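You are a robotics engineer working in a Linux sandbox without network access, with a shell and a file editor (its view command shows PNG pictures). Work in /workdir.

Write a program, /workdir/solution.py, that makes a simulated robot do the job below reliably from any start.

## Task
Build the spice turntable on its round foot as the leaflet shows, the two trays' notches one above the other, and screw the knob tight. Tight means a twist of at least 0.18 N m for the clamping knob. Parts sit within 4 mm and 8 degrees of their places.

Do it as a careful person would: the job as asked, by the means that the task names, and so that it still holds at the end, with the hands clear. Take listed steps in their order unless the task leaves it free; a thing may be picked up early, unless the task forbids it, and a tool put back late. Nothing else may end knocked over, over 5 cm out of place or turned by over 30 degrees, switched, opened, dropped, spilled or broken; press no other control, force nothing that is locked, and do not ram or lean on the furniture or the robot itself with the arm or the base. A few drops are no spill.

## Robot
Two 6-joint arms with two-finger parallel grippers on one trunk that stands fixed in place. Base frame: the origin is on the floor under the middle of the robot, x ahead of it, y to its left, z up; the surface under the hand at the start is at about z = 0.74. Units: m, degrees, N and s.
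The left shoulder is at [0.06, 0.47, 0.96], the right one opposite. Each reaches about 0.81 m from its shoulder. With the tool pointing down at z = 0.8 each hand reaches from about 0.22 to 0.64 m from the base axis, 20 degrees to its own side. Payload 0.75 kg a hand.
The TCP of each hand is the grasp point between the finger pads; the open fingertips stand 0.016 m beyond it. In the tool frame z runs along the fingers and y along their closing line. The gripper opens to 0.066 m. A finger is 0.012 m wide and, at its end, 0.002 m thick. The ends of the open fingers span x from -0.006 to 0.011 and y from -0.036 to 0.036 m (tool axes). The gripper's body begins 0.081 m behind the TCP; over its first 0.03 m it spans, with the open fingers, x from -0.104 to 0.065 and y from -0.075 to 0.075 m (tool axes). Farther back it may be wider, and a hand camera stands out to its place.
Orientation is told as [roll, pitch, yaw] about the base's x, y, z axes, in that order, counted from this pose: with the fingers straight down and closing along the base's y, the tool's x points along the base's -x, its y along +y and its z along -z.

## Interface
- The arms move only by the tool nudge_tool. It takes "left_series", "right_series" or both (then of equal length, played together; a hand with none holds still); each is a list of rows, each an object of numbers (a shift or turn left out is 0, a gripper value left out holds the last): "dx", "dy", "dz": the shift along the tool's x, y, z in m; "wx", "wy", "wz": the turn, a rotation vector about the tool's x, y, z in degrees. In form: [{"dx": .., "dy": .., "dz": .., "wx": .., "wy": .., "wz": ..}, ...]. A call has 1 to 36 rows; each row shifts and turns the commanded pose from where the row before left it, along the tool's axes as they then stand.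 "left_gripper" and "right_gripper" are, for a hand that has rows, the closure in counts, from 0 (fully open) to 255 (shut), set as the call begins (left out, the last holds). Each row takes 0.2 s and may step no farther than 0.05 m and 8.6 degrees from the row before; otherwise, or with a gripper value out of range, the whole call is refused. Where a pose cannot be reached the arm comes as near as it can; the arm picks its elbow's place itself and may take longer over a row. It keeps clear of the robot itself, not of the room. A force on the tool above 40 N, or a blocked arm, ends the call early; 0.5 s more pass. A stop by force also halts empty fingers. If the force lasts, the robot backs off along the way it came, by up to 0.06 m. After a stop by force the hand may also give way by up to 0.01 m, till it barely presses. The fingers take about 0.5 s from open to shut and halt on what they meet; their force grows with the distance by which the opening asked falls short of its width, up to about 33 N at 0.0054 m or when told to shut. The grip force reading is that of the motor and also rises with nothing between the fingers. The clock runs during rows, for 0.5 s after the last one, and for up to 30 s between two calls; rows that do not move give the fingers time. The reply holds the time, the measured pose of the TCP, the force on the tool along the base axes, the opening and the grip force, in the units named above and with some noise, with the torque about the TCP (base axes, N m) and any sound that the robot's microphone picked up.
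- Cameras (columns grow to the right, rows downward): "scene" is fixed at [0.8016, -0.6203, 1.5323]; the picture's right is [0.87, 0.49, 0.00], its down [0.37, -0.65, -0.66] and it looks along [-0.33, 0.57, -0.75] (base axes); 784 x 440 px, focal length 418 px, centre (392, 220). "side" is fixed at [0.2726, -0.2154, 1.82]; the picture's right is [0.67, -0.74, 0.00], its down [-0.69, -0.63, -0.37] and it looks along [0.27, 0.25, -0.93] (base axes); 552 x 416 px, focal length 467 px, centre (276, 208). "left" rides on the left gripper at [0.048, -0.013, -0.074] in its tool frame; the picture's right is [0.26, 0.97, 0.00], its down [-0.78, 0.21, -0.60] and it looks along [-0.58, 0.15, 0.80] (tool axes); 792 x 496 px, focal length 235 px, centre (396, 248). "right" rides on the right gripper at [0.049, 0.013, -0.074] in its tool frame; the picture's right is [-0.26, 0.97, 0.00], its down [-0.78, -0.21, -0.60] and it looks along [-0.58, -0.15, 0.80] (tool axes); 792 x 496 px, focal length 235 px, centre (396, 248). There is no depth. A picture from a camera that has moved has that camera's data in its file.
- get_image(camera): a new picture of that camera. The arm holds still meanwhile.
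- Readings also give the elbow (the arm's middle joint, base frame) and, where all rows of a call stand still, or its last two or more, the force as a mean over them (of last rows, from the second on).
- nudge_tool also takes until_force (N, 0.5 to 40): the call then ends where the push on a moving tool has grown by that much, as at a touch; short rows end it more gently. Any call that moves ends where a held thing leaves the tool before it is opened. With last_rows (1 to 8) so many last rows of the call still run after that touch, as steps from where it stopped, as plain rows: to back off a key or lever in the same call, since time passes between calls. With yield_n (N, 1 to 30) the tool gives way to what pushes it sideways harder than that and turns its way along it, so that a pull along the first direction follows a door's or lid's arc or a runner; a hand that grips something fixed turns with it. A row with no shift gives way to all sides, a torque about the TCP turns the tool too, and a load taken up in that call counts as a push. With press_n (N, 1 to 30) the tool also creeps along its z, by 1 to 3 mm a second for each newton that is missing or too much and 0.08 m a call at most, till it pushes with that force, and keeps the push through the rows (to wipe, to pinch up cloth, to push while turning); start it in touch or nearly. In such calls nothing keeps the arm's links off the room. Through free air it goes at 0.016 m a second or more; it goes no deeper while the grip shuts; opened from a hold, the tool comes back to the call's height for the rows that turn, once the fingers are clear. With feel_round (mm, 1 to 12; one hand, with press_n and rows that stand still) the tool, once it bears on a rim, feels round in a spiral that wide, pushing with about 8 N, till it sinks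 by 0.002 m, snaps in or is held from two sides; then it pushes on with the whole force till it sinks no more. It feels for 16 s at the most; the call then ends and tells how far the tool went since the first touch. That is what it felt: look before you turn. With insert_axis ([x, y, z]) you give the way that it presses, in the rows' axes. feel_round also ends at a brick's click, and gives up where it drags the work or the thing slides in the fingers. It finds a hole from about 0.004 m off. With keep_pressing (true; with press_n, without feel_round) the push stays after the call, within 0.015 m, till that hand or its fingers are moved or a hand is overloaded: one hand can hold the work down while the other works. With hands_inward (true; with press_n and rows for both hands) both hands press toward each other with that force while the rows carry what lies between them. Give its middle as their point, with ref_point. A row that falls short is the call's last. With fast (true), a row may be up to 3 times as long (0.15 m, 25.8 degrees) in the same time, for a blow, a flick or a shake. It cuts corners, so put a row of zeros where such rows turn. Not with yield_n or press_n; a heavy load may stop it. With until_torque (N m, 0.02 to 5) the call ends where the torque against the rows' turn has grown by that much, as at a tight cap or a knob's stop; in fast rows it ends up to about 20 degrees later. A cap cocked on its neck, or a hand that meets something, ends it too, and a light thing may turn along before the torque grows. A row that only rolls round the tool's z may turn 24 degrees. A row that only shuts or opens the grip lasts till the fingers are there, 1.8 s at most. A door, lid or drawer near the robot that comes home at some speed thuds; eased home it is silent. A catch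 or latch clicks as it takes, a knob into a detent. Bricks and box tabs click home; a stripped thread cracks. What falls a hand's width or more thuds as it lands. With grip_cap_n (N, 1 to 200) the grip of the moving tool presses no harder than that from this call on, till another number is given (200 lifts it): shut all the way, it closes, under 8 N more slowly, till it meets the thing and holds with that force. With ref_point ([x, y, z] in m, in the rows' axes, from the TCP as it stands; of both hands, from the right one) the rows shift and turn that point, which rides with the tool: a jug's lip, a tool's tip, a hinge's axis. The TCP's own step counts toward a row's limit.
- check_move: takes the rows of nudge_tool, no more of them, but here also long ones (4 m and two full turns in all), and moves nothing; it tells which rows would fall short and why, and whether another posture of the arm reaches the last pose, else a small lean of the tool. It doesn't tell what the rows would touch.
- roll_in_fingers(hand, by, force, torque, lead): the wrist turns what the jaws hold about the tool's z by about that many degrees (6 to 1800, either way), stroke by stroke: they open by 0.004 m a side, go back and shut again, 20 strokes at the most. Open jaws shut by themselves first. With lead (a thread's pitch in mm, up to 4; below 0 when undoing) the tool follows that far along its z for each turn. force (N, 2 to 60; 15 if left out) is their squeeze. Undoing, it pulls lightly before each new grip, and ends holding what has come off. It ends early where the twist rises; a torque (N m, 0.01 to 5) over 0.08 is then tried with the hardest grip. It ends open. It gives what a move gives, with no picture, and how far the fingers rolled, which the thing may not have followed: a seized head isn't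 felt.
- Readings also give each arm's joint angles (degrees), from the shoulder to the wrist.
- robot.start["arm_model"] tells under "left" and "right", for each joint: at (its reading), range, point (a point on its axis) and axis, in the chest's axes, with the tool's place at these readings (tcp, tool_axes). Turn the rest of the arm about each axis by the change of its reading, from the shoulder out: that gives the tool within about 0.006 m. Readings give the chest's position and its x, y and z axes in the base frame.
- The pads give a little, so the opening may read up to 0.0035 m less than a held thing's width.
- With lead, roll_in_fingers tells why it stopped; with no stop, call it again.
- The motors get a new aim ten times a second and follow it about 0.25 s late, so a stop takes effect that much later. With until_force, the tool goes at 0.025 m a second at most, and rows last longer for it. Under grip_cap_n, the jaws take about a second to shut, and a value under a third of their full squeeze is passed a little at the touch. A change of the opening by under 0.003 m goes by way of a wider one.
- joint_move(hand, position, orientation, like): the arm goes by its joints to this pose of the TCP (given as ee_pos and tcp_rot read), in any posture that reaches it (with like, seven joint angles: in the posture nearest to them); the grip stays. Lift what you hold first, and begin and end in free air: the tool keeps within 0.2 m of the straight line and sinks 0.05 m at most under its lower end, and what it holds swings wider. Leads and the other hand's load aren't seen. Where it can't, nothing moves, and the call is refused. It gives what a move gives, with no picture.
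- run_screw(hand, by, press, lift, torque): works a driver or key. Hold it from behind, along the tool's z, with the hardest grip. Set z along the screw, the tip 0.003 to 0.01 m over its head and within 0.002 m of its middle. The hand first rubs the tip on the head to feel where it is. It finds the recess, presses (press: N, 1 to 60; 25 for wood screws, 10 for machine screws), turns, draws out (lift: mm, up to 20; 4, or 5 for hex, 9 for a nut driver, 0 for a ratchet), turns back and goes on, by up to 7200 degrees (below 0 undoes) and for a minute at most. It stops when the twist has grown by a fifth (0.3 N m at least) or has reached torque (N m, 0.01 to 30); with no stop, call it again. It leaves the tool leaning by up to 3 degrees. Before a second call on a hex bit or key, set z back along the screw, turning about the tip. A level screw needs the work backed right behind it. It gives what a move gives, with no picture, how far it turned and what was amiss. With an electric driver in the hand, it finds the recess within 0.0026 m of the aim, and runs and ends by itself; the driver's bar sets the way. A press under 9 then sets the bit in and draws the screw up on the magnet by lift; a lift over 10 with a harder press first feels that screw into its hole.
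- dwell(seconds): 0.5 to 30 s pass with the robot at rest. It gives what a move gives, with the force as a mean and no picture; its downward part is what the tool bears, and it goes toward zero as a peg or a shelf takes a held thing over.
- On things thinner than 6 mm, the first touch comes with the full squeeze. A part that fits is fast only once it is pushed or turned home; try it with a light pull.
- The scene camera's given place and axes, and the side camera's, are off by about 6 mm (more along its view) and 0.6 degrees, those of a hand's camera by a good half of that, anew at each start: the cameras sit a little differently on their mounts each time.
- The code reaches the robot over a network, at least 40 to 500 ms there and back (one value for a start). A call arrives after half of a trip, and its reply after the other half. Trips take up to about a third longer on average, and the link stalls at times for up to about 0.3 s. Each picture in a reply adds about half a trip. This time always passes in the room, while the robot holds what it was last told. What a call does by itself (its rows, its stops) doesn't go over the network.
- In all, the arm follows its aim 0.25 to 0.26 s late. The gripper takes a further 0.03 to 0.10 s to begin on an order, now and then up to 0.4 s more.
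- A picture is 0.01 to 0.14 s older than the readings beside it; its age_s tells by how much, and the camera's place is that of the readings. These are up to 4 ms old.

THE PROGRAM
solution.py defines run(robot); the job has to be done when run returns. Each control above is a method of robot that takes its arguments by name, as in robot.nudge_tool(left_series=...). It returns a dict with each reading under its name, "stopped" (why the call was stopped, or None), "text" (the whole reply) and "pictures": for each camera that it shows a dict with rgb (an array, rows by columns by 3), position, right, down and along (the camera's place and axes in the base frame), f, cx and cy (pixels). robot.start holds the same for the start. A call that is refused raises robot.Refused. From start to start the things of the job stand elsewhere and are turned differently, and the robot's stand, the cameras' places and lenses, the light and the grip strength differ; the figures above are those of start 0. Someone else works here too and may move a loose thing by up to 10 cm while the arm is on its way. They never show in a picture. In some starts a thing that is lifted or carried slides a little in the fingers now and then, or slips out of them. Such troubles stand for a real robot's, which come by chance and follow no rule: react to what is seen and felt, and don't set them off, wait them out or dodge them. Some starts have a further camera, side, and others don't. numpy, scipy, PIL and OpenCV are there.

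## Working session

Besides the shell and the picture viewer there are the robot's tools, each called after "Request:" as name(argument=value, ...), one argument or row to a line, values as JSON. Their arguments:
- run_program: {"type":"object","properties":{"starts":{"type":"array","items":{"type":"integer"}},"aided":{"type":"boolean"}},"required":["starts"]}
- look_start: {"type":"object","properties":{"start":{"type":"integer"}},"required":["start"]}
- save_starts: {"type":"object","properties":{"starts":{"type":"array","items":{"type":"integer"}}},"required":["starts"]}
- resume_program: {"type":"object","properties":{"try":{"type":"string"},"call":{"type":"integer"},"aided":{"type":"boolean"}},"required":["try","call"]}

Start 0 reads:
t: 0.0
left_ee_pos: [0.458, 0.3198, 0.9871]
left_tcp_rot: [0.5, 1.1, -0.2]
left_force: [0.1, 0.1, 0.0]
left_torque: [0.04, 0.02, -0.02]
left_width: 0.0659
left_finger_force: 0.1
left_joint angles: [20.7, 14.8, 0.0, 84.5, -0.1, 82.0, 20.5]
left_elbow: [0.1851, 0.4229, 1.2349]
right_ee_pos: [0.3326, -0.1167, 1.005]
right_tcp_rot: [-1.0, 0.8, 0.3]
right_force: [0.3, -0.8, -0.1]
right_torque: [0.04, 0.04, -0.02]
right_width: 0.0659
right_finger_force: 0.0
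right_joint angles: [52.3, 18.5, 0.0, 75.6, 0.0, 87.2, 52.0]
right_elbow: [0.153, -0.3502, 1.2262]
chest position: [-0.0001, -0.0, 0.9599]
chest axes: [[1.0, 0.0, 0.0], [0.0, 1.0, 0.0], [0.0, 0.0, 1.0]]
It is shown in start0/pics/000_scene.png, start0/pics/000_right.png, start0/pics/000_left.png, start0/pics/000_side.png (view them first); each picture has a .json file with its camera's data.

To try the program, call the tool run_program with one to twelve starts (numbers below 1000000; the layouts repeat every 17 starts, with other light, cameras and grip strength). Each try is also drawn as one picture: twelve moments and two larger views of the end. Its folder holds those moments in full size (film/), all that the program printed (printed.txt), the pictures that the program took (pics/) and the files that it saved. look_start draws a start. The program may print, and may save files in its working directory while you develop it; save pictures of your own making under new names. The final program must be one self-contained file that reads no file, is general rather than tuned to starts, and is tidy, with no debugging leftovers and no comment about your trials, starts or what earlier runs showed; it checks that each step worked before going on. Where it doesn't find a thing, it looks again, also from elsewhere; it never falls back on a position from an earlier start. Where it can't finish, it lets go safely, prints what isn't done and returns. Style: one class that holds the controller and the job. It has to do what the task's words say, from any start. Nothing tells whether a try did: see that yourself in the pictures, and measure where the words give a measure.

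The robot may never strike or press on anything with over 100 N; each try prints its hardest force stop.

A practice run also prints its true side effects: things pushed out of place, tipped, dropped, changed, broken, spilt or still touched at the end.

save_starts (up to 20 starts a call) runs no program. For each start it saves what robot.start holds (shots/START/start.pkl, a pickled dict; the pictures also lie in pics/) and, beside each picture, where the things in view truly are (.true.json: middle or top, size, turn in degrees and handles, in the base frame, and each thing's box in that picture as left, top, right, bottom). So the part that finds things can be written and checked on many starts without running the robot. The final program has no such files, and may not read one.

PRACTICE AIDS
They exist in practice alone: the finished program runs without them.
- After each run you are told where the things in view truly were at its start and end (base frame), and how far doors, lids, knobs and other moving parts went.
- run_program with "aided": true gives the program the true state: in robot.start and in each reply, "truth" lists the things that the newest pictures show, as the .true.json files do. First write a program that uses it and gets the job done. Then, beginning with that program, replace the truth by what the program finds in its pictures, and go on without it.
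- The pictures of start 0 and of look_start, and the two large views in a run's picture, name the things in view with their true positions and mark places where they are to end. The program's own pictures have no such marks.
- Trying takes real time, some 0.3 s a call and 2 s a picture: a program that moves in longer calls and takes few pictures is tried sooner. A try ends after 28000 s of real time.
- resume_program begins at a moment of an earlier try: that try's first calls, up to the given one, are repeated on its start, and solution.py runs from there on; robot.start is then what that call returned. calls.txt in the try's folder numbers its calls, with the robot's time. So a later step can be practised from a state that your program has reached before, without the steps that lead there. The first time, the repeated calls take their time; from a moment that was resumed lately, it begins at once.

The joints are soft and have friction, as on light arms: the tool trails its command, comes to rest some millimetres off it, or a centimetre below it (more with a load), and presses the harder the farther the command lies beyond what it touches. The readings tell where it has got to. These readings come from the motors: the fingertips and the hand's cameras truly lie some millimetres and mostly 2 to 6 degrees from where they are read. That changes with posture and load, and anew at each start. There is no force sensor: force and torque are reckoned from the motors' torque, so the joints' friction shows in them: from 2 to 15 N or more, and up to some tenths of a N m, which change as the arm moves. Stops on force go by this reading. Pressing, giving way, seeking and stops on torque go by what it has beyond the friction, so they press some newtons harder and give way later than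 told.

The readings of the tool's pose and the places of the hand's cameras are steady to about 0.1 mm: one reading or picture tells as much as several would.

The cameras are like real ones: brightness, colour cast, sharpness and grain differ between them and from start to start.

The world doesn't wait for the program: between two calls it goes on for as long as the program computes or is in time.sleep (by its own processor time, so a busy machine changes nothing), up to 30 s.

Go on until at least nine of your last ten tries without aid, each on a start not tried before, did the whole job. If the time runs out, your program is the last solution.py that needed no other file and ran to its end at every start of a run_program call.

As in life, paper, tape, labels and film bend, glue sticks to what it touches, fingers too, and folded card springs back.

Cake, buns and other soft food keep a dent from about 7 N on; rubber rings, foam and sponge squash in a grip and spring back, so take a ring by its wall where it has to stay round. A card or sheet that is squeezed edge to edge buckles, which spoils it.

```bash
cd /workdir; ls -laR . | head -60; for f in start0/pics/*.json; do echo $f; cat $f; echo; done; nproc; free -g; python3 -V
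```

```text
.:
total 16
drwxr-xr-x  4 agent agent 4096 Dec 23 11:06 .
drwxr-xr-x 22 root  root  4096 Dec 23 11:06 ..
drwxr-xr-x  2 agent agent 4096 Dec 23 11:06 pics
drwxr-xr-x  3 agent agent 4096 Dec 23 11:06 start0

./pics:
total 8
drwxr-xr-x 2 agent agent 4096 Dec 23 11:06 .
drwxr-xr-x 4 agent agent 4096 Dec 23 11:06 ..

./start0:
total 12
drwxr-xr-x 3 agent agent 4096 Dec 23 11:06 .
drwxr-xr-x 4 agent agent 4096 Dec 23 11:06 ..
drwxr-xr-x 2 agent agent 4096 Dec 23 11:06 pics

./start0/pics:
total 1960
drwxr-xr-x 2 agent agent   4096 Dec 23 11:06 .
drwxr-xr-x 3 agent agent   4096 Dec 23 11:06 ..
-rw-r--r-- 1 agent agent    195 Jan  1  1970 000_left.json
-rw-r--r-- 1 agent agent 606997 Jan  1  1970 000_left.png
-rw-r--r-- 1 agent agent    199 Jan  1  1970 000_right.json
-rw-r--r-- 1 agent agent 446717 Jan  1  1970 000_right.png
-rw-r--r-- 1 agent agent    198 Jan  1  1970 000_scene.json
-rw-r--r-- 1 agent agent 504437 Jan  1  1970 000_scene.png
-rw-r--r-- 1 agent agent    196 Jan  1  1970 000_side.json
-rw-r--r-- 1 agent agent 412889 Jan  1  1970 000_side.png
start0/pics/000_left.json
{"position": [0.4106, 0.3053, 1.062], "right": [-0.2528, 0.9675, 0.0124], "down": [0.7882, 0.1985, 0.5825], "along": [0.561, 0.157, -0.8128], "f": 235.4, "cx": 396.0, "cy": 248.0, "age_s": 0.049}
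start0/pics/000_right.json
{"position": [0.2853, -0.1035, 1.0793], "right": [0.2507, 0.9679, -0.0221], "down": [0.7846, -0.1898, 0.5903], "along": [0.567, -0.1653, -0.8069], "f": 235.4, "cx": 396.0, "cy": 248.0, "age_s": 0.04}
start0/pics/000_scene.json
{"position": [0.8016, -0.6203, 1.5323], "right": [0.8696, 0.4937, 0.0], "down": [0.3716, -0.6545, -0.6584], "along": [-0.3251, 0.5725, -0.7527], "f": 417.7, "cx": 392.0, "cy": 220.0, "age_s": 0.027}
start0/pics/000_side.json
{"position": [0.2726, -0.2154, 1.82], "right": [0.6746, -0.7382, 0.0], "down": [-0.6861, -0.627, -0.3689], "along": [0.2723, 0.2489, -0.9295], "f": 467.0, "cx": 276.0, "cy": 208.0, "age_s": 0.021}
2
               total        used        free      shared  buff/cache   available
Mem:               3           0           3           0           0           3
Swap:              0           0           0
Python 3.13.15
```

View /workdir/start0/pics/000_scene.png

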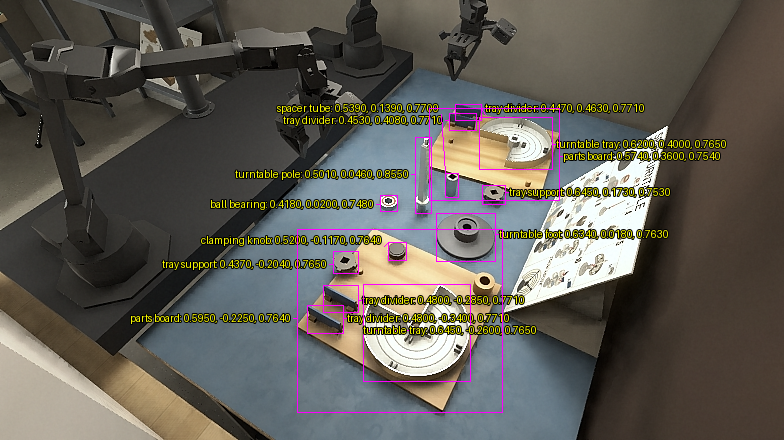

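View /workdir/start0/pics/000_right.png

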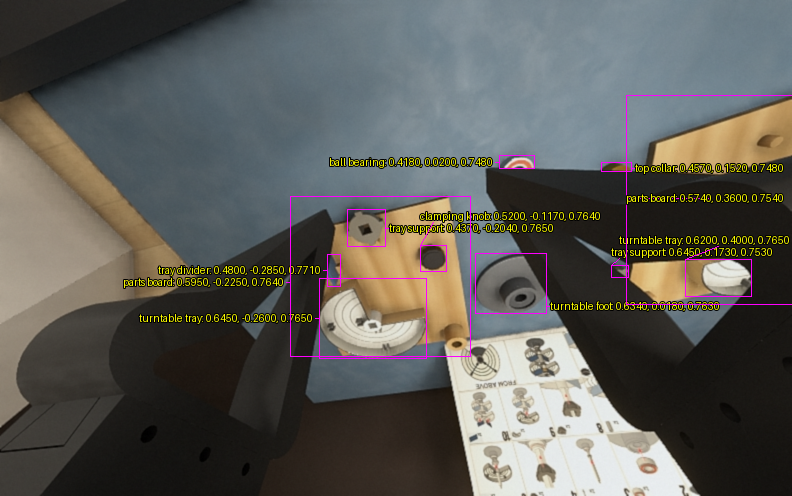

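View /workdir/start0/pics/000_left.png

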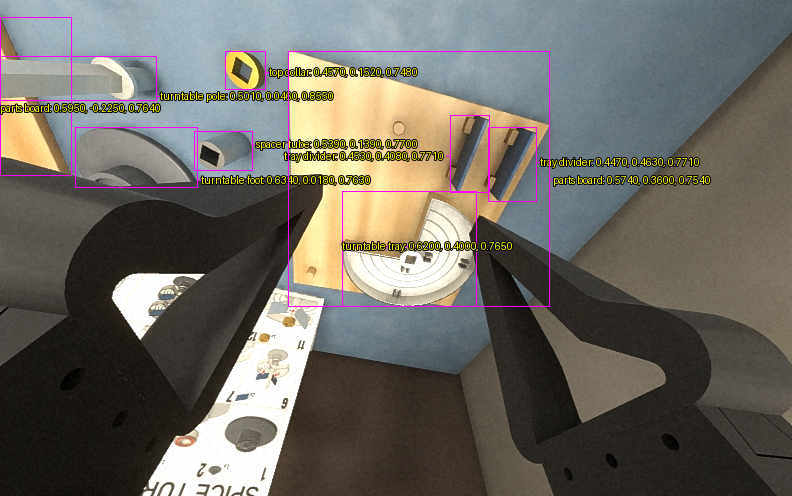

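View /workdir/start0/pics/000_side.png

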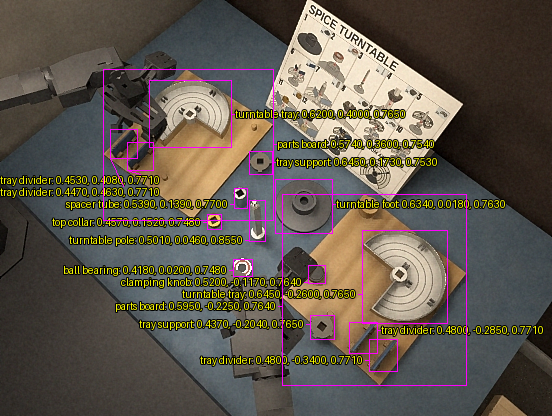

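Request:
save_starts(
  starts=[0,1,2,3,4,5,6,7,8,9,10,11,12,13,14,15,16,17,18,19],
)

```text
shots/0: start.pkl, pics/000_scene.true.json, pics/000_right.true.json, pics/000_left.true.json, pics/000_side.true.json
shots/1: start.pkl, pics/000_scene.true.json, pics/000_right.true.json, pics/000_left.true.json, pics/000_side.true.json
shots/2: start.pkl, pics/000_scene.true.json, pics/000_right.true.json, pics/000_left.true.json, pics/000_side.true.json
shots/3: start.pkl, pics/000_scene.true.json, pics/000_right.true.json, pics/000_left.true.json, pics/000_side.true.json
shots/4: start.pkl, pics/000_scene.true.json, pics/000_right.true.json, pics/000_left.true.json, pics/000_side.true.json
shots/5: start.pkl, pics/000_scene.true.json, pics/000_right.true.json, pics/000_left.true.json, pics/000_side.true.json
shots/6: start.pkl, pics/000_scene.true.json, pics/000_right.true.json, pics/000_left.true.json, pics/000_side.true.json
shots/7: start.pkl, pics/000_scene.true.json, pics/000_right.true.json, pics/000_left.true.json, pics/000_side.true.json
shots/8: start.pkl, pics/000_scene.true.json, pics/000_right.true.json, pics/000_left.true.json, pics/000_side.true.json
shots/9: start.pkl, pics/000_scene.true.json, pics/000_right.true.json, pics/000_left.true.json, pics/000_side.true.json
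shots/10: start.pkl, pics/000_scene.true.json, pics/000_right.true.json, pics/000_left.true.json, pics/000_side.true.json
shots/11: start.pkl, pics/000_scene.true.json, pics/000_right.true.json, pics/000_left.true.json, pics/000_side.true.json
shots/12: start.pkl, pics/000_scene.true.json, pics/000_right.true.json, pics/000_left.true.json, pics/000_side.true.json
shots/13: start.pkl, pics/000_scene.true.json, pics/000_right.true.json, pics/000_left.true.json, pics/000_side.true.json
shots/14: start.pkl, pics/000_scene.true.json, pics/000_right.true.json, pics/000_left.true.json, pics/000_side.true.json
shots/15: start.pkl, pics/000_scene.true.json, pics/000_right.true.json, pics/000_left.true.json, pics/000_side.true.json
shots/16: start.pkl, pics/000_scene.true.json, pics/000_right.true.json, pics/000_left.true.json, pics/000_side.true.json
shots/17: start.pkl, pics/000_scene.true.json, pics/000_right.true.json, pics/000_left.true.json, pics/000_side.true.json
shots/18: start.pkl, pics/000_scene.true.json, pics/000_right.true.json, pics/000_left.true.json, pics/000_side.true.json
shots/19: start.pkl, pics/000_scene.true.json, pics/000_right.true.json, pics/000_left.true.json, pics/000_side.true.json
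```

```bash
cd /workdir; ls -la shots/0 shots/0/pics; cat shots/0/pics/000_side.true.json; python3 -c "
import pickle
s=pickle.load(open('shots/0/start.pkl','rb'))
for k,v in s.items():
    if k=='pictures':
        for c,p in v.items(): print(c,{a:(b.shape if hasattr(b,'shape') and a=='rgb' else b) for a,b in p.items()})
    else: print(k,repr(v))
"; pip list 2>/dev/null; which gcc g++ cc clang
```

```text
shots/0:
total 4004
drwxr-xr-x  3 agent agent    4096 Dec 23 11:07 .
drwxr-xr-x 22 agent agent    4096 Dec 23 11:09 ..
drwxr-xr-x  2 agent agent    4096 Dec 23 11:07 pics
-rw-r--r--  1 agent agent 4085711 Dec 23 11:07 start.pkl

shots/0/pics:
total 1996
drwxr-xr-x 2 agent agent   4096 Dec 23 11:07 .
drwxr-xr-x 3 agent agent   4096 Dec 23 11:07 ..
-rw-r--r-- 1 agent agent    195 Jan  1  1970 000_left.json
-rw-r--r-- 1 agent agent 635390 Jan  1  1970 000_left.png
-rw-r--r-- 1 agent agent   2556 Jan  1  1970 000_left.true.json
-rw-r--r-- 1 agent agent    199 Jan  1  1970 000_right.json
-rw-r--r-- 1 agent agent 451809 Jan  1  1970 000_right.png
-rw-r--r-- 1 agent agent   2624 Jan  1  1970 000_right.true.json
-rw-r--r-- 1 agent agent    198 Jan  1  1970 000_scene.json
-rw-r--r-- 1 agent agent 497385 Jan  1  1970 000_scene.png
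-rw-r--r-- 1 agent agent   2741 Jan  1  1970 000_scene.true.json
-rw-r--r-- 1 agent agent    196 Jan  1  1970 000_side.json
-rw-r--r-- 1 agent agent 407909 Jan  1  1970 000_side.png
-rw-r--r-- 1 agent agent   2768 Jan  1  1970 000_side.true.json
{"time_s": 0.0, "things": [{"name": "turntable foot", "centre": [0.634, 0.018, 0.763], "size": [0.14, 0.14, 0.046], "yaw": 6.0, "tilt": 0, "foot_top_z": [0.74, 0.786], "box": [275, 179, 332, 233]}, {"name": "ball bearing", "centre": [0.418, 0.02, 0.748], "size": [0.044, 0.044, 0.016], "yaw": 94.0, "tilt": 0, "foot_top_z": [0.74, 0.756], "box": [233, 259, 252, 276]}, {"name": "turntable pole", "centre": [0.501, 0.046, 0.855], "size": [0.034, 0.034, 0.23], "yaw": 167.0, "tilt": 0, "foot_top_z": [0.74, 0.97], "box": [249, 200, 265, 241]}, {"name": "tray support", "centre": [0.645, 0.173, 0.753], "size": [0.058, 0.058, 0.026], "yaw": -138.0, "tilt": 0, "foot_top_z": [0.74, 0.766], "box": [249, 151, 272, 174]}, {"name": "tray divider", "centre": [0.453, 0.408, 0.771], "size": [0.08, 0.005, 0.038], "yaw": 6.0, "tilt": 0, "foot_top_z": [0.752, 0.79], "box": [127, 142, 153, 170]}, {"name": "tray divider", "centre": [0.447, 0.463, 0.771], "size": [0.08, 0.005, 0.038], "yaw": 6.0, "tilt": 0, "foot_top_z": [0.752, 0.79], "box": [110, 129, 137, 158]}, {"name": "turntable tray", "centre": [0.62, 0.4, 0.765], "size": [0.21, 0.21, 0.026], "yaw": -84.0, "tilt": 0, "foot_top_z": [0.752, 0.778], "box": [149, 80, 231, 147]}, {"name": "spacer tube", "centre": [0.539, 0.139, 0.77], "size": [0.029, 0.029, 0.06], "yaw": -105.0, "tilt": 0, "foot_top_z": [0.74, 0.8], "box": [234, 188, 247, 208]}, {"name": "tray support", "centre": [0.437, -0.204, 0.765], "size": [0.058, 0.058, 0.026], "yaw": -176.0, "tilt": 0, "foot_top_z": [0.752, 0.778], "box": [310, 315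, 334, 339]}, {"name": "tray divider", "centre": [0.48, -0.285, 0.771], "size": [0.08, 0.005, 0.038], "yaw": 0.0, "tilt": 0, "foot_top_z": [0.752, 0.79], "box": [349, 322, 377, 353]}, {"name": "tray divider", "centre": [0.48, -0.34, 0.771], "size": [0.08, 0.005, 0.038], "yaw": 0.0, "tilt": 0, "foot_top_z": [0.752, 0.79], "box": [369, 339, 397, 371]}, {"name": "turntable tray", "centre": [0.645, -0.26, 0.765], "size": [0.21, 0.21, 0.026], "yaw": -180.0, "tilt": 0, "foot_top_z": [0.752, 0.778], "box": [362, 230, 447, 323]}, {"name": "top collar", "centre": [0.457, 0.152, 0.748], "size": [0.032, 0.032, 0.016], "yaw": -17.0, "tilt": 0, "foot_top_z": [0.74, 0.756], "box": [207, 214, 221, 229]}, {"name": "clamping knob", "centre": [0.52, -0.117, 0.764], "size": [0.042, 0.042, 0.024], "yaw": -94.0, "tilt": 0, "foot_top_z": [0.752, 0.776], "box": [308, 265, 325, 283]}, {"name": "parts board", "centre": [0.574, 0.36, 0.754], "size": [0.3, 0.33, 0.028], "yaw": -84.0, "tilt": 0, "foot_top_z": [0.74, 0.768], "box": [103, 69, 273, 220]}, {"name": "parts board", "centre": [0.595, -0.225, 0.764], "size": [0.3, 0.33, 0.048], "yaw": -90.0, "tilt": 0, "foot_top_z": [0.74, 0.788], "box": [282, 194, 466, 385]}]}stopped None
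text 't: 0.0\nleft_ee_pos: [0.458, 0.3198, 0.9871]\nleft_tcp_rot: [0.5, 1.1, -0.2]\nleft_force: [0.1, 0.1, 0.0]\nleft_torque: [0.04, 0.02, -0.02]\nleft_width: 0.0659\nleft_finger_force: 0.1\nleft_joint angles: [20.7, 14.8, 0.0, 84.5, -0.1, 82.0, 20.5]\nleft_elbow: [0.1851, 0.4229, 1.2349]\nright_ee_pos: [0.3326, -0.1167, 1.005]\nright_tcp_rot: [-1.0, 0.8, 0.3]\nright_force: [0.3, -0.8, -0.1]\nright_torque: [0.04, 0.04, -0.02]\nright_width: 0.0659\nright_finger_force: 0.0\nright_joint angles: [52.3, 18.5, 0.0, 75.6, 0.0, 87.2, 52.0]\nright_elbow: [0.153, -0.3502, 1.2262]\nchest position: [-0.0001, -0.0, 0.9599]\nchest axes: [[1.0, 0.0, 0.0], [0.0, 1.0, 0.0], [0.0, 0.0, 1.0]]'
t 0.0
left_ee_pos [0.458, 0.3198, 0.9871]
left_tcp_rot [0.5, 1.1, -0.2]
left_force [0.1, 0.1, 0.0]
left_torque [0.04, 0.02, -0.02]
left_width 0.0659
left_finger_force 0.1
left_joint angles [20.7, 14.8, 0.0, 84.5, -0.1, 82.0, 20.5]
left_elbow [0.1851, 0.4229, 1.2349]
right_ee_pos [0.3326, -0.1167, 1.005]
right_tcp_rot [-1.0, 0.8, 0.3]
right_force [0.3, -0.8, -0.1]
right_torque [0.04, 0.04, -0.02]
right_width 0.0659
right_finger_force 0.0
right_joint angles [52.3, 18.5, 0.0, 75.6, 0.0, 87.2, 52.0]
right_elbow [0.153, -0.3502, 1.2262]
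chest position [-0.0001, -0.0, 0.9599]
chest axes [[1.0, 0.0, 0.0], [0.0, 1.0, 0.0], [0.0, 0.0, 1.0]]
scene {'position': array([ 0.8016, -0.6203,  1.5323]), 'right': array([0.8696, 0.4937, 0.    ]), 'down': array([ 0.3716, -0.6545, -0.6584]), 'along': array([-0.3251,  0.5725, -0.7527]), 'f': 417.7, 'cx': 392.0, 'cy': 220.0, 'age_s': 0.027, 'rgb': (440, 784, 3)}
right {'position': array([ 0.2853, -0.1035,  1.0793]), 'right': array([ 0.2507,  0.9679, -0.0221]), 'down': array([ 0.7846, -0.1898,  0.5903]), 'along': array([ 0.567 , -0.1653, -0.8069]), 'f': 235.4, 'cx': 396.0, 'cy': 248.0, 'age_s': 0.04, 'rgb': (496, 792, 3)}
left {'position': array([0.4106, 0.3053, 1.062 ]), 'right': array([-0.2528,  0.9675,  0.0124]), 'down': array([0.7882, 0.1985, 0.5825]), 'along': array([ 0.561 ,  0.157 , -0.8128]), 'f': 235.4, 'cx': 396.0, 'cy': 248.0, 'age_s': 0.049, 'rgb': (496, 792, 3)}
side {'position': array([ 0.2726, -0.2154,  1.82  ]), 'right': array([ 0.6746, -0.7382,  0.    ]), 'down': array([-0.6861, -0.627 , -0.3689]), 'along': array([ 0.2723,  0.2489, -0.9295]), 'f': 467.0, 'cx': 276.0, 'cy': 208.0, 'age_s': 0.021, 'rgb': (416, 552, 3)}
arm_model {'left': {'at': [20.74, 14.76, 0.0, 84.5, -0.09, 82.04, 20.54], 'range': [[-175.0, 175.0], [-104.0, 70.0], [0.0, 0.0], [2.0, 178.0], [-175.0, 175.0], [-105.0, 126.0], [-175.0, 175.0]], 'point': [[0.06, 0.47, -0.048], [0.06, 0.47, 0.0], [0.06, 0.47, 0.0], [0.1853, 0.4225, 0.2749], [0.3699, 0.3526, 0.2427], [0.4622, 0.3177, 0.2266], [0.46, 0.3187, 0.1219]], 'axis': [[0.0, 0.0, -1.0], [0.3542, 0.9352, 0.0], [0.0, 0.0, 0.0], [0.3542, 0.9352, 0.0], [-0.923, 0.3496, 0.161], [0.3544, 0.9351, 0.0015], [0.0208, -0.0095, 0.9997]], 'slides': [False, False, False, False, False, False, False], 'tcp': [0.4581, 0.3196, 0.0269], 'tool_axes': [[-0.9998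, 0.003, 0.02], [0.0032, 1.0, 0.0094], [-0.02, 0.0095, -0.9998]]}, 'right': {'at': [52.33, 18.46, 0.0, 75.59, 0.02, 87.24, 51.98], 'range': [[-175.0, 175.0], [-104.0, 70.0], [0.0, 0.0], [2.0, 178.0], [-175.0, 175.0], [-105.0, 126.0], [-175.0, 175.0]], 'point': [[0.06, -0.47, -0.0481], [0.06, -0.47, 0.0], [0.06, -0.47, 0.0], [0.1525, -0.3501, 0.2657], [0.2745, -0.1922, 0.2516], [0.3354, -0.1132, 0.2446], [0.3339, -0.1151, 0.1398]], 'axis': [[0.0, 0.0, 1.0], [-0.7916, 0.6111, 0.0], [0.0, 0.0, 0.0], [-0.7916, 0.6111, 0.0], [0.6095, 0.7896, -0.0705], [-0.7916, 0.6111, 0.0004], [-0.014, -0.0175, -0.9998]], 'slides': [False, False, False, False, False, False, False], 'tcp': [0.3327, -0.1167, 0.0449], 'tool_axes': [[-0.9999, -0.0052, 0.0133], [-0.0055, 0.9998, -0.0174], [-0.0132, -0.0175, -0.9998]]}}which: no gcc in (/usr/local/sbin:/usr/local/bin:/usr/sbin:/usr/bin:/sbin:/bin)
which: no g++ in (/usr/local/sbin:/usr/local/bin:/usr/sbin:/usr/bin:/sbin:/bin)
which: no cc in (/usr/local/sbin:/usr/local/bin:/usr/sbin:/usr/bin:/sbin:/bin)
which: no clang in (/usr/local/sbin:/usr/local/bin:/usr/sbin:/usr/bin:/sbin:/bin)
```

```bash
cd /workdir; cat > tools_truth.py <<'E'
import json,glob,pickle
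def truth(s):
    out=[]
    for f in sorted(glob.glob(f'/workdir/shots/{s}/pics/*.true.json')):
        for t in json.load(open(f))['things']:
            if not any(o['name']==t['name'] and o['centre']==t['centre'] for o in out): out.append(t)
    return out
if __name__=='__main__':
  for s in range(20):
    st=pickle.load(open(f'shots/{s}/start.pkl','rb'))
    print('==',s,list(st['pictures']),[st['pictures'][c]['rgb'].shape[:2] for c in st['pictures']],[st['pictures'][c]['f'] for c in st['pictures']],st['pictures']['scene']['position'],st['chest position'],st['arm_model']['left']['point'][1],st['left_ee_pos'],st['right_ee_pos'])
    print('; '.join(f"{t['name'].split()[-1]} {t['centre']} {t['yaw']:.0f}"+(f" T{t['tilt']}" if t['tilt'] else '') for t in sorted(truth(s),key=lambda t:t['name'])))
E
python3 tools_truth.py; python3 -c "
import numpy,scipy,cv2,PIL;print(numpy.__version__,scipy.__version__,cv2.__version__,PIL.__version__)
import importlib
for m in ['matplotlib','mujoco','numba','sklearn','torch','skimage']:
    try: importlib.import_module(m);print(m,'ok')
    except Exception as e: print(m,'no')"
```

```text
== 0 ['scene', 'right', 'left', 'side'] [(440, 784), (496, 792), (496, 792), (416, 552)] [417.7, 235.4, 235.4, 467.0] [ 0.8016 -0.6203  1.5323] [-0.0001, -0.0, 0.9599] [0.06, 0.47, 0.0] [0.458, 0.3198, 0.9871] [0.3326, -0.1167, 1.005]
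bearing [0.418, 0.02, 0.748] 94; knob [0.52, -0.117, 0.764] -94; board [0.574, 0.36, 0.754] -84; board [0.595, -0.225, 0.764] -90; tube [0.539, 0.139, 0.77] -105; collar [0.457, 0.152, 0.748] -17; divider [0.453, 0.408, 0.771] 6; divider [0.447, 0.463, 0.771] 6; divider [0.48, -0.285, 0.771] 0; divider [0.48, -0.34, 0.771] 0; support [0.645, 0.173, 0.753] -138; support [0.437, -0.204, 0.765] -176; foot [0.634, 0.018, 0.763] 6; pole [0.501, 0.046, 0.855] 167; tray [0.62, 0.4, 0.765] -84; tray [0.645, -0.26, 0.765] -180
== 1 ['scene', 'right', 'left', 'side'] [(440, 784), (496, 792), (496, 792), (416, 552)] [565.4, 235.4, 235.4, 484.4] [ 0.8066 -1.0411  1.8033] [0.0002, -0.0001, 0.9601] [0.06, 0.47, 0.0] [0.3163, 0.1604, 1.0608] [0.2786, -0.0751, 1.0715]
bearing [0.339, 0.049, 0.748] 129; knob [0.511, -0.062, 0.757] -130 T40; board [0.543, 0.355, 0.754] -89; board [0.545, -0.225, 0.764] -90; tube [0.428, 0.248, 0.782] 100; collar [0.42, -0.008, 0.748] -18; divider [0.426, 0.412, 0.771] 1; divider [0.425, 0.467, 0.771] 1; divider [0.43, -0.285, 0.771] 0; divider [0.43, -0.34, 0.771] 0; support [0.358, 0.137, 0.753] -141; support [0.67, -0.157, 0.765] -72; foot [0.552, 0.083, 0.763] 155; pole [0.602, -0.083, 0.867] -58; tray [0.592, 0.391, 0.765] -89; tray [0.673, -0.352, 0.765] -15
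== 2 ['scene', 'right', 'left', 'side'] [(440, 784), (496, 792), (496, 792), (416, 552)] [407.8, 235.4, 235.4, 533.4] [ 0.2218 -0.5872  1.6321] [0.0001, -0.0001, 0.96] [0.06, 0.47, 0.0] [0.262, 0.1231, 1.0856] [0.2811, -0.0649, 1.0552]
bearing [0.554, 0.124, 0.754] -115 T17; knob [0.551, -0.463, 0.752] 161; tube [0.433, 0.24, 0.77] 102; collar [0.42, -0.054, 0.748] -91; divider [0.53, 0.355, 0.771] 0; divider [0.53, 0.41, 0.771] 0; divider [0.53, -0.335, 0.771] 0; divider [0.53, -0.39, 0.771] 0; support [0.44, 0.315, 0.753] -106; support [0.429, -0.361, 0.753] -171; foot [0.607, -0.018, 0.763] 167; pole [0.759, 0.095, 0.855] 110; tray [0.767, 0.399, 0.765] -101; tray [0.695, -0.31, 0.765] 180
== 3 ['scene', 'right', 'left', 'side'] [(440, 784), (496, 792), (496, 792), (416, 552)] [540.4, 235.4, 235.4, 439.0] [ 0.7691 -0.8131  1.9753] [0.0001, -0.0, 0.9599] [0.06, 0.47, 0.0] [0.4216, 0.2751, 1.0053] [0.3308, -0.1226, 1.047]
bearing [0.387, -0.002, 0.748] -59; knob [0.377, -0.316, 0.752] 99; board [0.574, 0.354, 0.754] -92; board [0.582, -0.226, 0.764] -90; tube [0.454, 0.175, 0.77] 89; collar [0.424, 0.076, 0.748] -135; divider [0.462, 0.418, 0.771] -2; divider [0.464, 0.473, 0.771] -2; divider [0.468, -0.286, 0.771] 0; divider [0.468, -0.341, 0.771] 0; support [0.61, 0.206, 0.765] 8; support [0.475, -0.41, 0.753] 39; foot [0.655, 0.047, 0.763] 34; pole [0.603, -0.089, 0.867] 157; tray [0.626, 0.387, 0.765] -92; tray [0.668, -0.311, 0.765] 160
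== 4 ['scene', 'right', 'left', 'side'] [(440, 784), (496, 792), (496, 792), (416, 552)] [604.4, 235.4, 235.4, 383.8] [ 0.7552 -1.0329  1.6156] [0.0, -0.0002, 0.96] [0.06, 0.47, 0.0] [0.3718, 0.1896, 1.0041] [0.3204, -0.1487, 1.038]
bearing [0.465, 0.01, 0.748] -135; knob [0.422, -0.416, 0.752] 1; board [0.595, 0.345, 0.754] -90; board [0.589, -0.213, 0.764] -87; tube [0.449, 0.364, 0.782] -158; collar [0.374, -0.28, 0.748] 80; divider [0.48, 0.405, 0.771] 0; divider [0.48, 0.46, 0.771] 0; divider [0.477, -0.279, 0.771] 3; divider [0.479, -0.334, 0.771] 3; support [0.384, 0.2, 0.753] -55; support [0.429, 0.085, 0.753] 92; foot [0.618, 0.066, 0.763] 46; pole [0.596, -0.092, 0.867] 83; tray [0.645, 0.38, 0.765] -90; tray [0.64, -0.246, 0.765] -177
== 5 ['scene', 'right', 'left', 'side'] [(440, 784), (496, 792), (496, 792), (416, 552)] [438.4, 235.4, 235.4, 571.5] [ 0.2564 -0.4808  1.691 ] [-0.0002, 0.0003, 0.9601] [0.06, 0.47, 0.0] [0.3647, 0.2042, 1.0428] [0.2674, -0.1094, 1.0587]
bearing [0.374, 0.285, 0.76] 73; knob [0.416, 0.145, 0.752] 176; board [0.532, 0.353, 0.754] -93; board [0.545, -0.225, 0.764] -90; tube [0.558, 0.241, 0.782] -165; collar [0.343, -0.196, 0.748] 80; divider [0.42, 0.418, 0.771] -3; divider [0.423, 0.473, 0.771] -3; divider [0.43, -0.285, 0.771] 0; divider [0.43, -0.34, 0.771] 0; support [0.47, 0.234, 0.765] 101; support [0.385, 0.029, 0.753] 134; foot [0.563, 0.04, 0.763] -50; pole [0.565, -0.098, 0.867] -134; tray [0.584, 0.386, 0.765] -93; tray [0.595, -0.26, 0.765] 180
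== 6 ['scene', 'right', 'left', 'side'] [(440, 784), (496, 792), (496, 792), (416, 552)] [384.8, 235.4, 235.4, 571.5] [ 0.7787 -0.7022  1.6247] [0.0, -0.0002, 0.9599] [0.06, 0.47, 0.0] [0.3274, 0.1333, 1.0052] [0.3241, -0.1393, 0.9971]
bearing [0.487, 0.224, 0.76] -9; knob [0.61, -0.123, 0.764] -77; board [0.595, -0.225, 0.764] -90; board [0.556, 0.342, 0.754] -86; tube [0.662, 0.22, 0.782] -114; collar [0.392, -0.311, 0.748] 52; divider [0.437, 0.393, 0.771] 4; divider [0.432, 0.448, 0.771] 4; divider [0.48, -0.285, 0.771] 0; divider [0.48, -0.34, 0.771] 0; support [0.667, 0.13, 0.753] 11; support [0.59, -0.035, 0.753] 90; foot [0.438, 0.046, 0.763] -21; pole [0.539, -0.139, 0.867] -9; tray [0.648, 0.447, 0.765] -62; tray [0.721, -0.315, 0.765] -165
== 7 ['scene', 'right', 'left', 'side'] [(440, 784), (496, 792), (496, 792), (416, 552)] [604.4, 235.4, 235.4, 518.5] [ 0.0676 -0.7131  2.0718] [0.0001, -0.0001, 0.96] [0.06, 0.47, 0.0] [0.3436, 0.2387, 1.0177] [0.3326, -0.1184, 1.0364]
bearing [0.603, 0.217, 0.76] -121; knob [0.435, 0.006, 0.752] 71; board [0.595, 0.345, 0.754] -90; board [0.595, -0.225, 0.764] -90; tube [0.677, 0.213, 0.782] -160; collar [0.419, -0.054, 0.748] -10; divider [0.48, 0.405, 0.771] 0; divider [0.48, 0.46, 0.771] 0; divider [0.48, -0.285, 0.771] 0; divider [0.48, -0.34, 0.771] 0; support [0.383, 0.202, 0.753] -51; support [0.402, -0.173, 0.753] 173; foot [0.661, 0.06, 0.763] 43; pole [0.488, -0.133, 0.867] -163; tray [0.645, 0.38, 0.765] -90; tray [0.668, -0.371, 0.766] 74 T7
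== 8 ['scene', 'right', 'left', 'side'] [(440, 784), (496, 792), (496, 792), (416, 552)] [604.4, 235.4, 235.4, 423.6] [ 0.5967 -1.0785  1.7695] [-0.0001, -0.0, 0.96] [0.06, 0.47, 0.0] [0.362, 0.2089, 0.9868] [0.3358, -0.1061, 1.0009]
bearing [0.431, 0.18, 0.76] -3; knob [0.387, -0.154, 0.752] 118; board [0.595, 0.295, 0.754] -90; board [0.595, -0.275, 0.764] -90; tube [0.502, 0.206, 0.782] -177; collar [0.65, -0.134, 0.76] 25; divider [0.48, 0.355, 0.771] 0; divider [0.48, 0.41, 0.771] 0; divider [0.48, -0.335, 0.771] 0; divider [0.48, -0.39, 0.771] 0; support [0.375, 0.282, 0.753] 79; support [0.536, -0.132, 0.765] 118; foot [0.398, 0.026, 0.763] 14; pole [0.622, 0.055, 0.855] 35; tray [0.645, 0.33, 0.765] -90; tray [0.694, -0.339, 0.765] -178
== 9 ['scene', 'right', 'left', 'side'] [(440, 784), (496, 792), (496, 792), (416, 552)] [397.1, 235.4, 235.4, 449.5] [ 0.7007 -0.6818  1.6424] [0.0, 0.0, 0.9597] [0.06, 0.47, 0.0] [0.3712, 0.191, 1.0182] [0.3157, -0.1593, 1.0329]
bearing [0.403, 0.062, 0.748] 75; knob [0.5, -0.108, 0.764] -126; board [0.586, 0.338, 0.754] -90; board [0.595, -0.225, 0.764] -90; tube [0.461, 0.194, 0.782] -104; collar [0.488, -0.397, 0.748] -71; divider [0.471, 0.399, 0.771] 0; divider [0.472, 0.454, 0.771] 0; divider [0.48, -0.285, 0.771] 0; divider [0.48, -0.34, 0.771] 0; support [0.383, 0.24, 0.753] -102; support [0.404, -0.194, 0.76] -129 T63; foot [0.608, 0.041, 0.763] -131; pole [0.641, -0.1, 0.867] -29; tray [0.703, 0.469, 0.765] 76; tray [0.678, -0.296, 0.765] 162
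== 10 ['scene', 'right', 'left', 'side'] [(440, 784), (496, 792), (496, 792), (416, 552)] [428.6, 235.4, 235.4, 426.1] [ 0.7756 -0.6722  1.4698] [0.0001, 0.0, 0.9598] [0.06, 0.47, 0.0] [0.3593, 0.2144, 1.0442] [0.3305, -0.1245, 1.0491]
bearing [0.575, 0.259, 0.76] -164; knob [0.329, -0.273, 0.752] 35; board [0.545, 0.345, 0.754] -90; board [0.545, -0.225, 0.764] -90; tube [0.692, 0.231, 0.782] 95; collar [0.422, -0.241, 0.76] 54; divider [0.43, 0.405, 0.771] 0; divider [0.43, 0.46, 0.771] 0; divider [0.43, -0.285, 0.771] 0; divider [0.43, -0.34, 0.771] 0; support [0.329, 0.313, 0.753] 177; support [0.328, -0.041, 0.753] 35; foot [0.556, 0.049, 0.763] 119; pole [0.406, -0.046, 0.855] 155; tray [0.629, 0.452, 0.765] -106; tray [0.595, -0.26, 0.765] -180
== 11 ['scene', 'right', 'left', 'side'] [(440, 784), (496, 792), (496, 792), (416, 552)] [459.7, 235.4, 235.4, 547.7] [ 0.2052 -0.5641  1.6494] [-0.0001, 0.0001, 0.9599] [0.06, 0.47, 0.0] [0.3982, 0.2758, 1.0675] [0.2783, -0.0769, 1.0616]
bearing [0.432, 0.093, 0.748] -33; knob [0.373, -0.107, 0.752] -177; board [0.595, 0.345, 0.754] -90; tube [0.567, 0.157, 0.754] 0 T90; collar [0.403, -0.165, 0.748] -157; divider [0.48, 0.405, 0.771] 0; divider [0.48, 0.46, 0.771] 0; divider [0.48, -0.285, 0.771] 0; divider [0.48, -0.34, 0.771] 0; support [0.462, 0.286, 0.765] -10; support [0.536, -0.1, 0.765] 123; foot [0.579, 0.031, 0.763] -90; pole [0.731, 0.156, 0.855] 80; tray [0.709, 0.427, 0.765] -73; tray [0.718, -0.28, 0.765] -178
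== 12 ['scene', 'right', 'left', 'side'] [(440, 784), (496, 792), (496, 792), (416, 552)] [603.9, 235.4, 235.4, 392.9] [ 0.0207 -0.5693  2.0042] [0.0, 0.0001, 0.9602] [0.06, 0.47, 0.0] [0.3077, 0.1752, 1.0638] [0.2699, -0.1028, 1.0697]
bearing [0.434, 0.025, 0.748] 91; knob [0.662, -0.061, 0.754] -178 T10; tube [0.793, 0.309, 0.77] -57; collar [0.403, -0.347, 0.748] 114; divider [0.477, 0.408, 0.771] 0; divider [0.477, 0.463, 0.771] 0; divider [0.48, -0.285, 0.771] 0; divider [0.48, -0.34, 0.771] 0; support [0.372, 0.23, 0.753] -115; support [0.375, -0.247, 0.753] 172; foot [0.62, 0.079, 0.763] -47; pole [0.477, -0.048, 0.855] -115; tray [0.642, 0.384, 0.765] -90; tray [0.645, -0.26, 0.765] 180
== 13 ['scene', 'right', 'left', 'side'] [(440, 784), (496, 792), (496, 792), (416, 552)] [394.6, 235.4, 235.4, 571.5] [ 0.8444 -0.6535  1.6739] [0.0, -0.0001, 0.9601] [0.06, 0.47, 0.0] [0.4228, 0.2744, 0.9838] [0.3456, -0.0661, 1.0262]
bearing [0.408, 0.266, 0.748] -160; knob [0.645, -0.15, 0.764] -140; board [0.595, 0.345, 0.754] -90; board [0.595, -0.225, 0.764] -90; tube [0.581, 0.202, 0.782] -97; collar [0.486, 0.101, 0.748] -59; divider [0.48, 0.405, 0.771] 0; divider [0.48, 0.46, 0.771] 0; divider [0.48, -0.285, 0.771] 0; divider [0.48, -0.34, 0.771] 0; support [0.414, 0.151, 0.753] 171; support [0.433, 0.015, 0.753] 4; foot [0.671, 0.07, 0.763] 79; pole [0.527, -0.122, 0.867] 124; tray [0.645, 0.38, 0.765] -90; tray [0.722, -0.343, 0.765] -74
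== 14 ['scene', 'right', 'left', 'side'] [(440, 784), (496, 792), (496, 792), (416, 552)] [435.2, 235.4, 235.4, 377.4] [ 0.8762 -0.6451  1.4577] [0.0, -0.0001, 0.9602] [0.06, 0.47, 0.0] [0.3154, 0.1618, 1.0708] [0.3359, -0.1078, 1.0392]
bearing [0.475, 0.363, 0.76] 61; knob [0.634, -0.06, 0.754] -120 T10; board [0.595, -0.225, 0.764] -90; tube [0.672, 0.235, 0.782] 111; collar [0.396, -0.306, 0.748] -155; divider [0.467, 0.411, 0.771] 3; divider [0.465, 0.466, 0.771] 3; divider [0.48, -0.285, 0.771] 0; divider [0.48, -0.34, 0.771] 0; support [0.575, 0.232, 0.765] 124; support [0.458, -0.059, 0.759] -130 T26; foot [0.482, 0.081, 0.763] 5; pole [0.71, 0.012, 0.855] -163; tray [0.633, 0.394, 0.765] -87; tray [0.645, -0.26, 0.765] 180
== 15 ['scene', 'right', 'left', 'side'] [(440, 784), (496, 792), (496, 792), (416, 552)] [538.0, 235.4, 235.4, 364.1] [ 0.0616 -0.6251  2.0141] [0.0002, 0.0, 0.9601] [0.06, 0.47, 0.0] [0.3626, 0.2082, 1.0193] [0.3425, -0.0827, 0.9973]
bearing [0.65, 0.065, 0.748] 87; knob [0.37, -0.027, 0.752] 38; board [0.545, -0.225, 0.764] -90; board [0.545, 0.345, 0.754] -90; tube [0.474, 0.241, 0.782] -19; collar [0.492, -0.403, 0.748] 127; divider [0.43, 0.405, 0.771] 0; divider [0.43, 0.46, 0.771] 0; divider [0.43, -0.285, 0.771] 0; divider [0.43, -0.34, 0.771] 0; support [0.335, 0.295, 0.753] -25; support [0.413, -0.395, 0.758] -73 T20; foot [0.529, 0.074, 0.763] -93; pole [0.555, -0.044, 0.855] 84; tray [0.619, 0.489, 0.765] -162; tray [0.595, -0.26, 0.765] 180
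== 16 ['scene', 'right', 'left', 'side'] [(440, 784), (496, 792), (496, 792), (416, 552)] [387.1, 235.4, 235.4, 428.4] [ 0.8066 -0.7943  1.5722] [0.0, -0.0, 0.9599] [0.06, 0.47, 0.0] [0.3222, 0.1469, 1.0217] [0.3276, -0.1326, 0.9905]
bearing [0.539, 0.181, 0.755] 132 T21; knob [0.354, 0.147, 0.752] -12; board [0.545, -0.225, 0.764] -90; board [0.545, 0.345, 0.754] -90; tube [0.672, 0.096, 0.77] 81; collar [0.346, -0.206, 0.748] -171; divider [0.43, 0.405, 0.771] 0; divider [0.43, 0.46, 0.771] 0; divider [0.43, -0.285, 0.771] 0; divider [0.43, -0.34, 0.771] 0; support [0.322, 0.327, 0.753] -114; support [0.412, -0.089, 0.765] 96; foot [0.489, 0.044, 0.763] -102; pole [0.508, -0.52, 0.751] -16 T94; tray [0.595, 0.38, 0.765] -90; tray [0.673, -0.276, 0.765] -180
== 17 ['scene', 'right', 'left', 'side'] [(440, 784), (496, 792), (496, 792), (416, 552)] [447.8, 235.4, 235.4, 525.1] [ 0.8168 -0.7165  1.3903] [0.0, 0.0002, 0.9599] [0.06, 0.47, 0.0] [0.3182, 0.1553, 1.0457] [0.3298, -0.1262, 1.0382]
bearing [0.418, 0.02, 0.748] 94; knob [0.52, -0.117, 0.764] -94; board [0.595, -0.225, 0.764] -90; board [0.574, 0.36, 0.754] -84; tube [0.539, 0.139, 0.77] -105; collar [0.457, 0.152, 0.748] -17; divider [0.453, 0.408, 0.771] 6; divider [0.447, 0.463, 0.771] 6; divider [0.48, -0.285, 0.771] 0; divider [0.48, -0.34, 0.771] 0; support [0.645, 0.173, 0.753] -138; support [0.437, -0.204, 0.765] -176; foot [0.634, 0.018, 0.763] 6; pole [0.501, 0.046, 0.855] 167; tray [0.62, 0.4, 0.765] -84; tray [0.645, -0.26, 0.765] 180
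== 18 ['scene', 'right', 'left', 'side'] [(440, 784), (496, 792), (496, 792), (416, 552)] [513.2, 235.4, 235.4, 497.9] [ 0.1738 -0.5824  1.763 ] [-0.0001, -0.0001, 0.9598] [0.06, 0.47, 0.0] [0.3586, 0.2157, 1.0422] [0.2808, -0.0661, 1.0776]
bearing [0.339, 0.049, 0.748] 129; knob [0.511, -0.062, 0.757] -130 T40; board [0.543, 0.355, 0.754] -89; tube [0.428, 0.248, 0.782] 100; collar [0.42, -0.008, 0.748] -18; divider [0.426, 0.412, 0.771] 1; divider [0.425, 0.467, 0.771] 1; divider [0.43, -0.285, 0.771] 0; divider [0.43, -0.34, 0.771] 0; support [0.358, 0.137, 0.753] -141; support [0.67, -0.157, 0.765] -72; foot [0.552, 0.083, 0.763] 155; pole [0.602, -0.083, 0.867] -58; tray [0.592, 0.391, 0.765] -89; tray [0.673, -0.352, 0.765] -15
== 19 ['scene', 'right', 'left', 'side'] [(440, 784), (496, 792), (496, 792), (416, 552)] [428.8, 235.4, 235.4, 483.3] [ 0.722  -0.7618  1.4965] [0.0001, 0.0001, 0.96] [0.06, 0.47, 0.0] [0.3725, 0.1883, 0.9828] [0.2707, -0.1021, 1.0661]
bearing [0.554, 0.124, 0.754] -115 T17; knob [0.551, -0.463, 0.752] 161; board [0.645, 0.295, 0.754] -90; tube [0.433, 0.24, 0.77] 102; collar [0.42, -0.054, 0.748] -91; divider [0.53, 0.355, 0.771] 0; divider [0.53, 0.41, 0.771] 0; divider [0.53, -0.335, 0.771] 0; divider [0.53, -0.39, 0.771] 0; support [0.44, 0.315, 0.753] -106; support [0.429, -0.361, 0.753] -171; foot [0.607, -0.018, 0.763] 167; pole [0.759, 0.095, 0.855] 110; tray [0.767, 0.399, 0.765] -101; tray [0.695, -0.31, 0.765] 180
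2.3.5 1.16.1 4.12.0 12.3.0
matplotlib no
mujoco ok
numba no
sklearn no
torch no
skimage no
```

```bash
cd /workdir; mkdir -p v; python3 -c "
import cv2,numpy as np
for k,ss in enumerate([range(0,6),range(6,12),range(12,18)]):
    ims=[cv2.imread(f'shots/{s}/pics/000_scene.png') for s in ss]
    for i,s in zip(ims,ss): cv2.putText(i,str(s),(10,30),0,1,(0,255,255),2)
    cv2.imwrite(f'v/scenes{k}.png',np.vstack([np.hstack(ims[i:i+2]) for i in (0,2,4)]))
"
```

```text
(no output)
```

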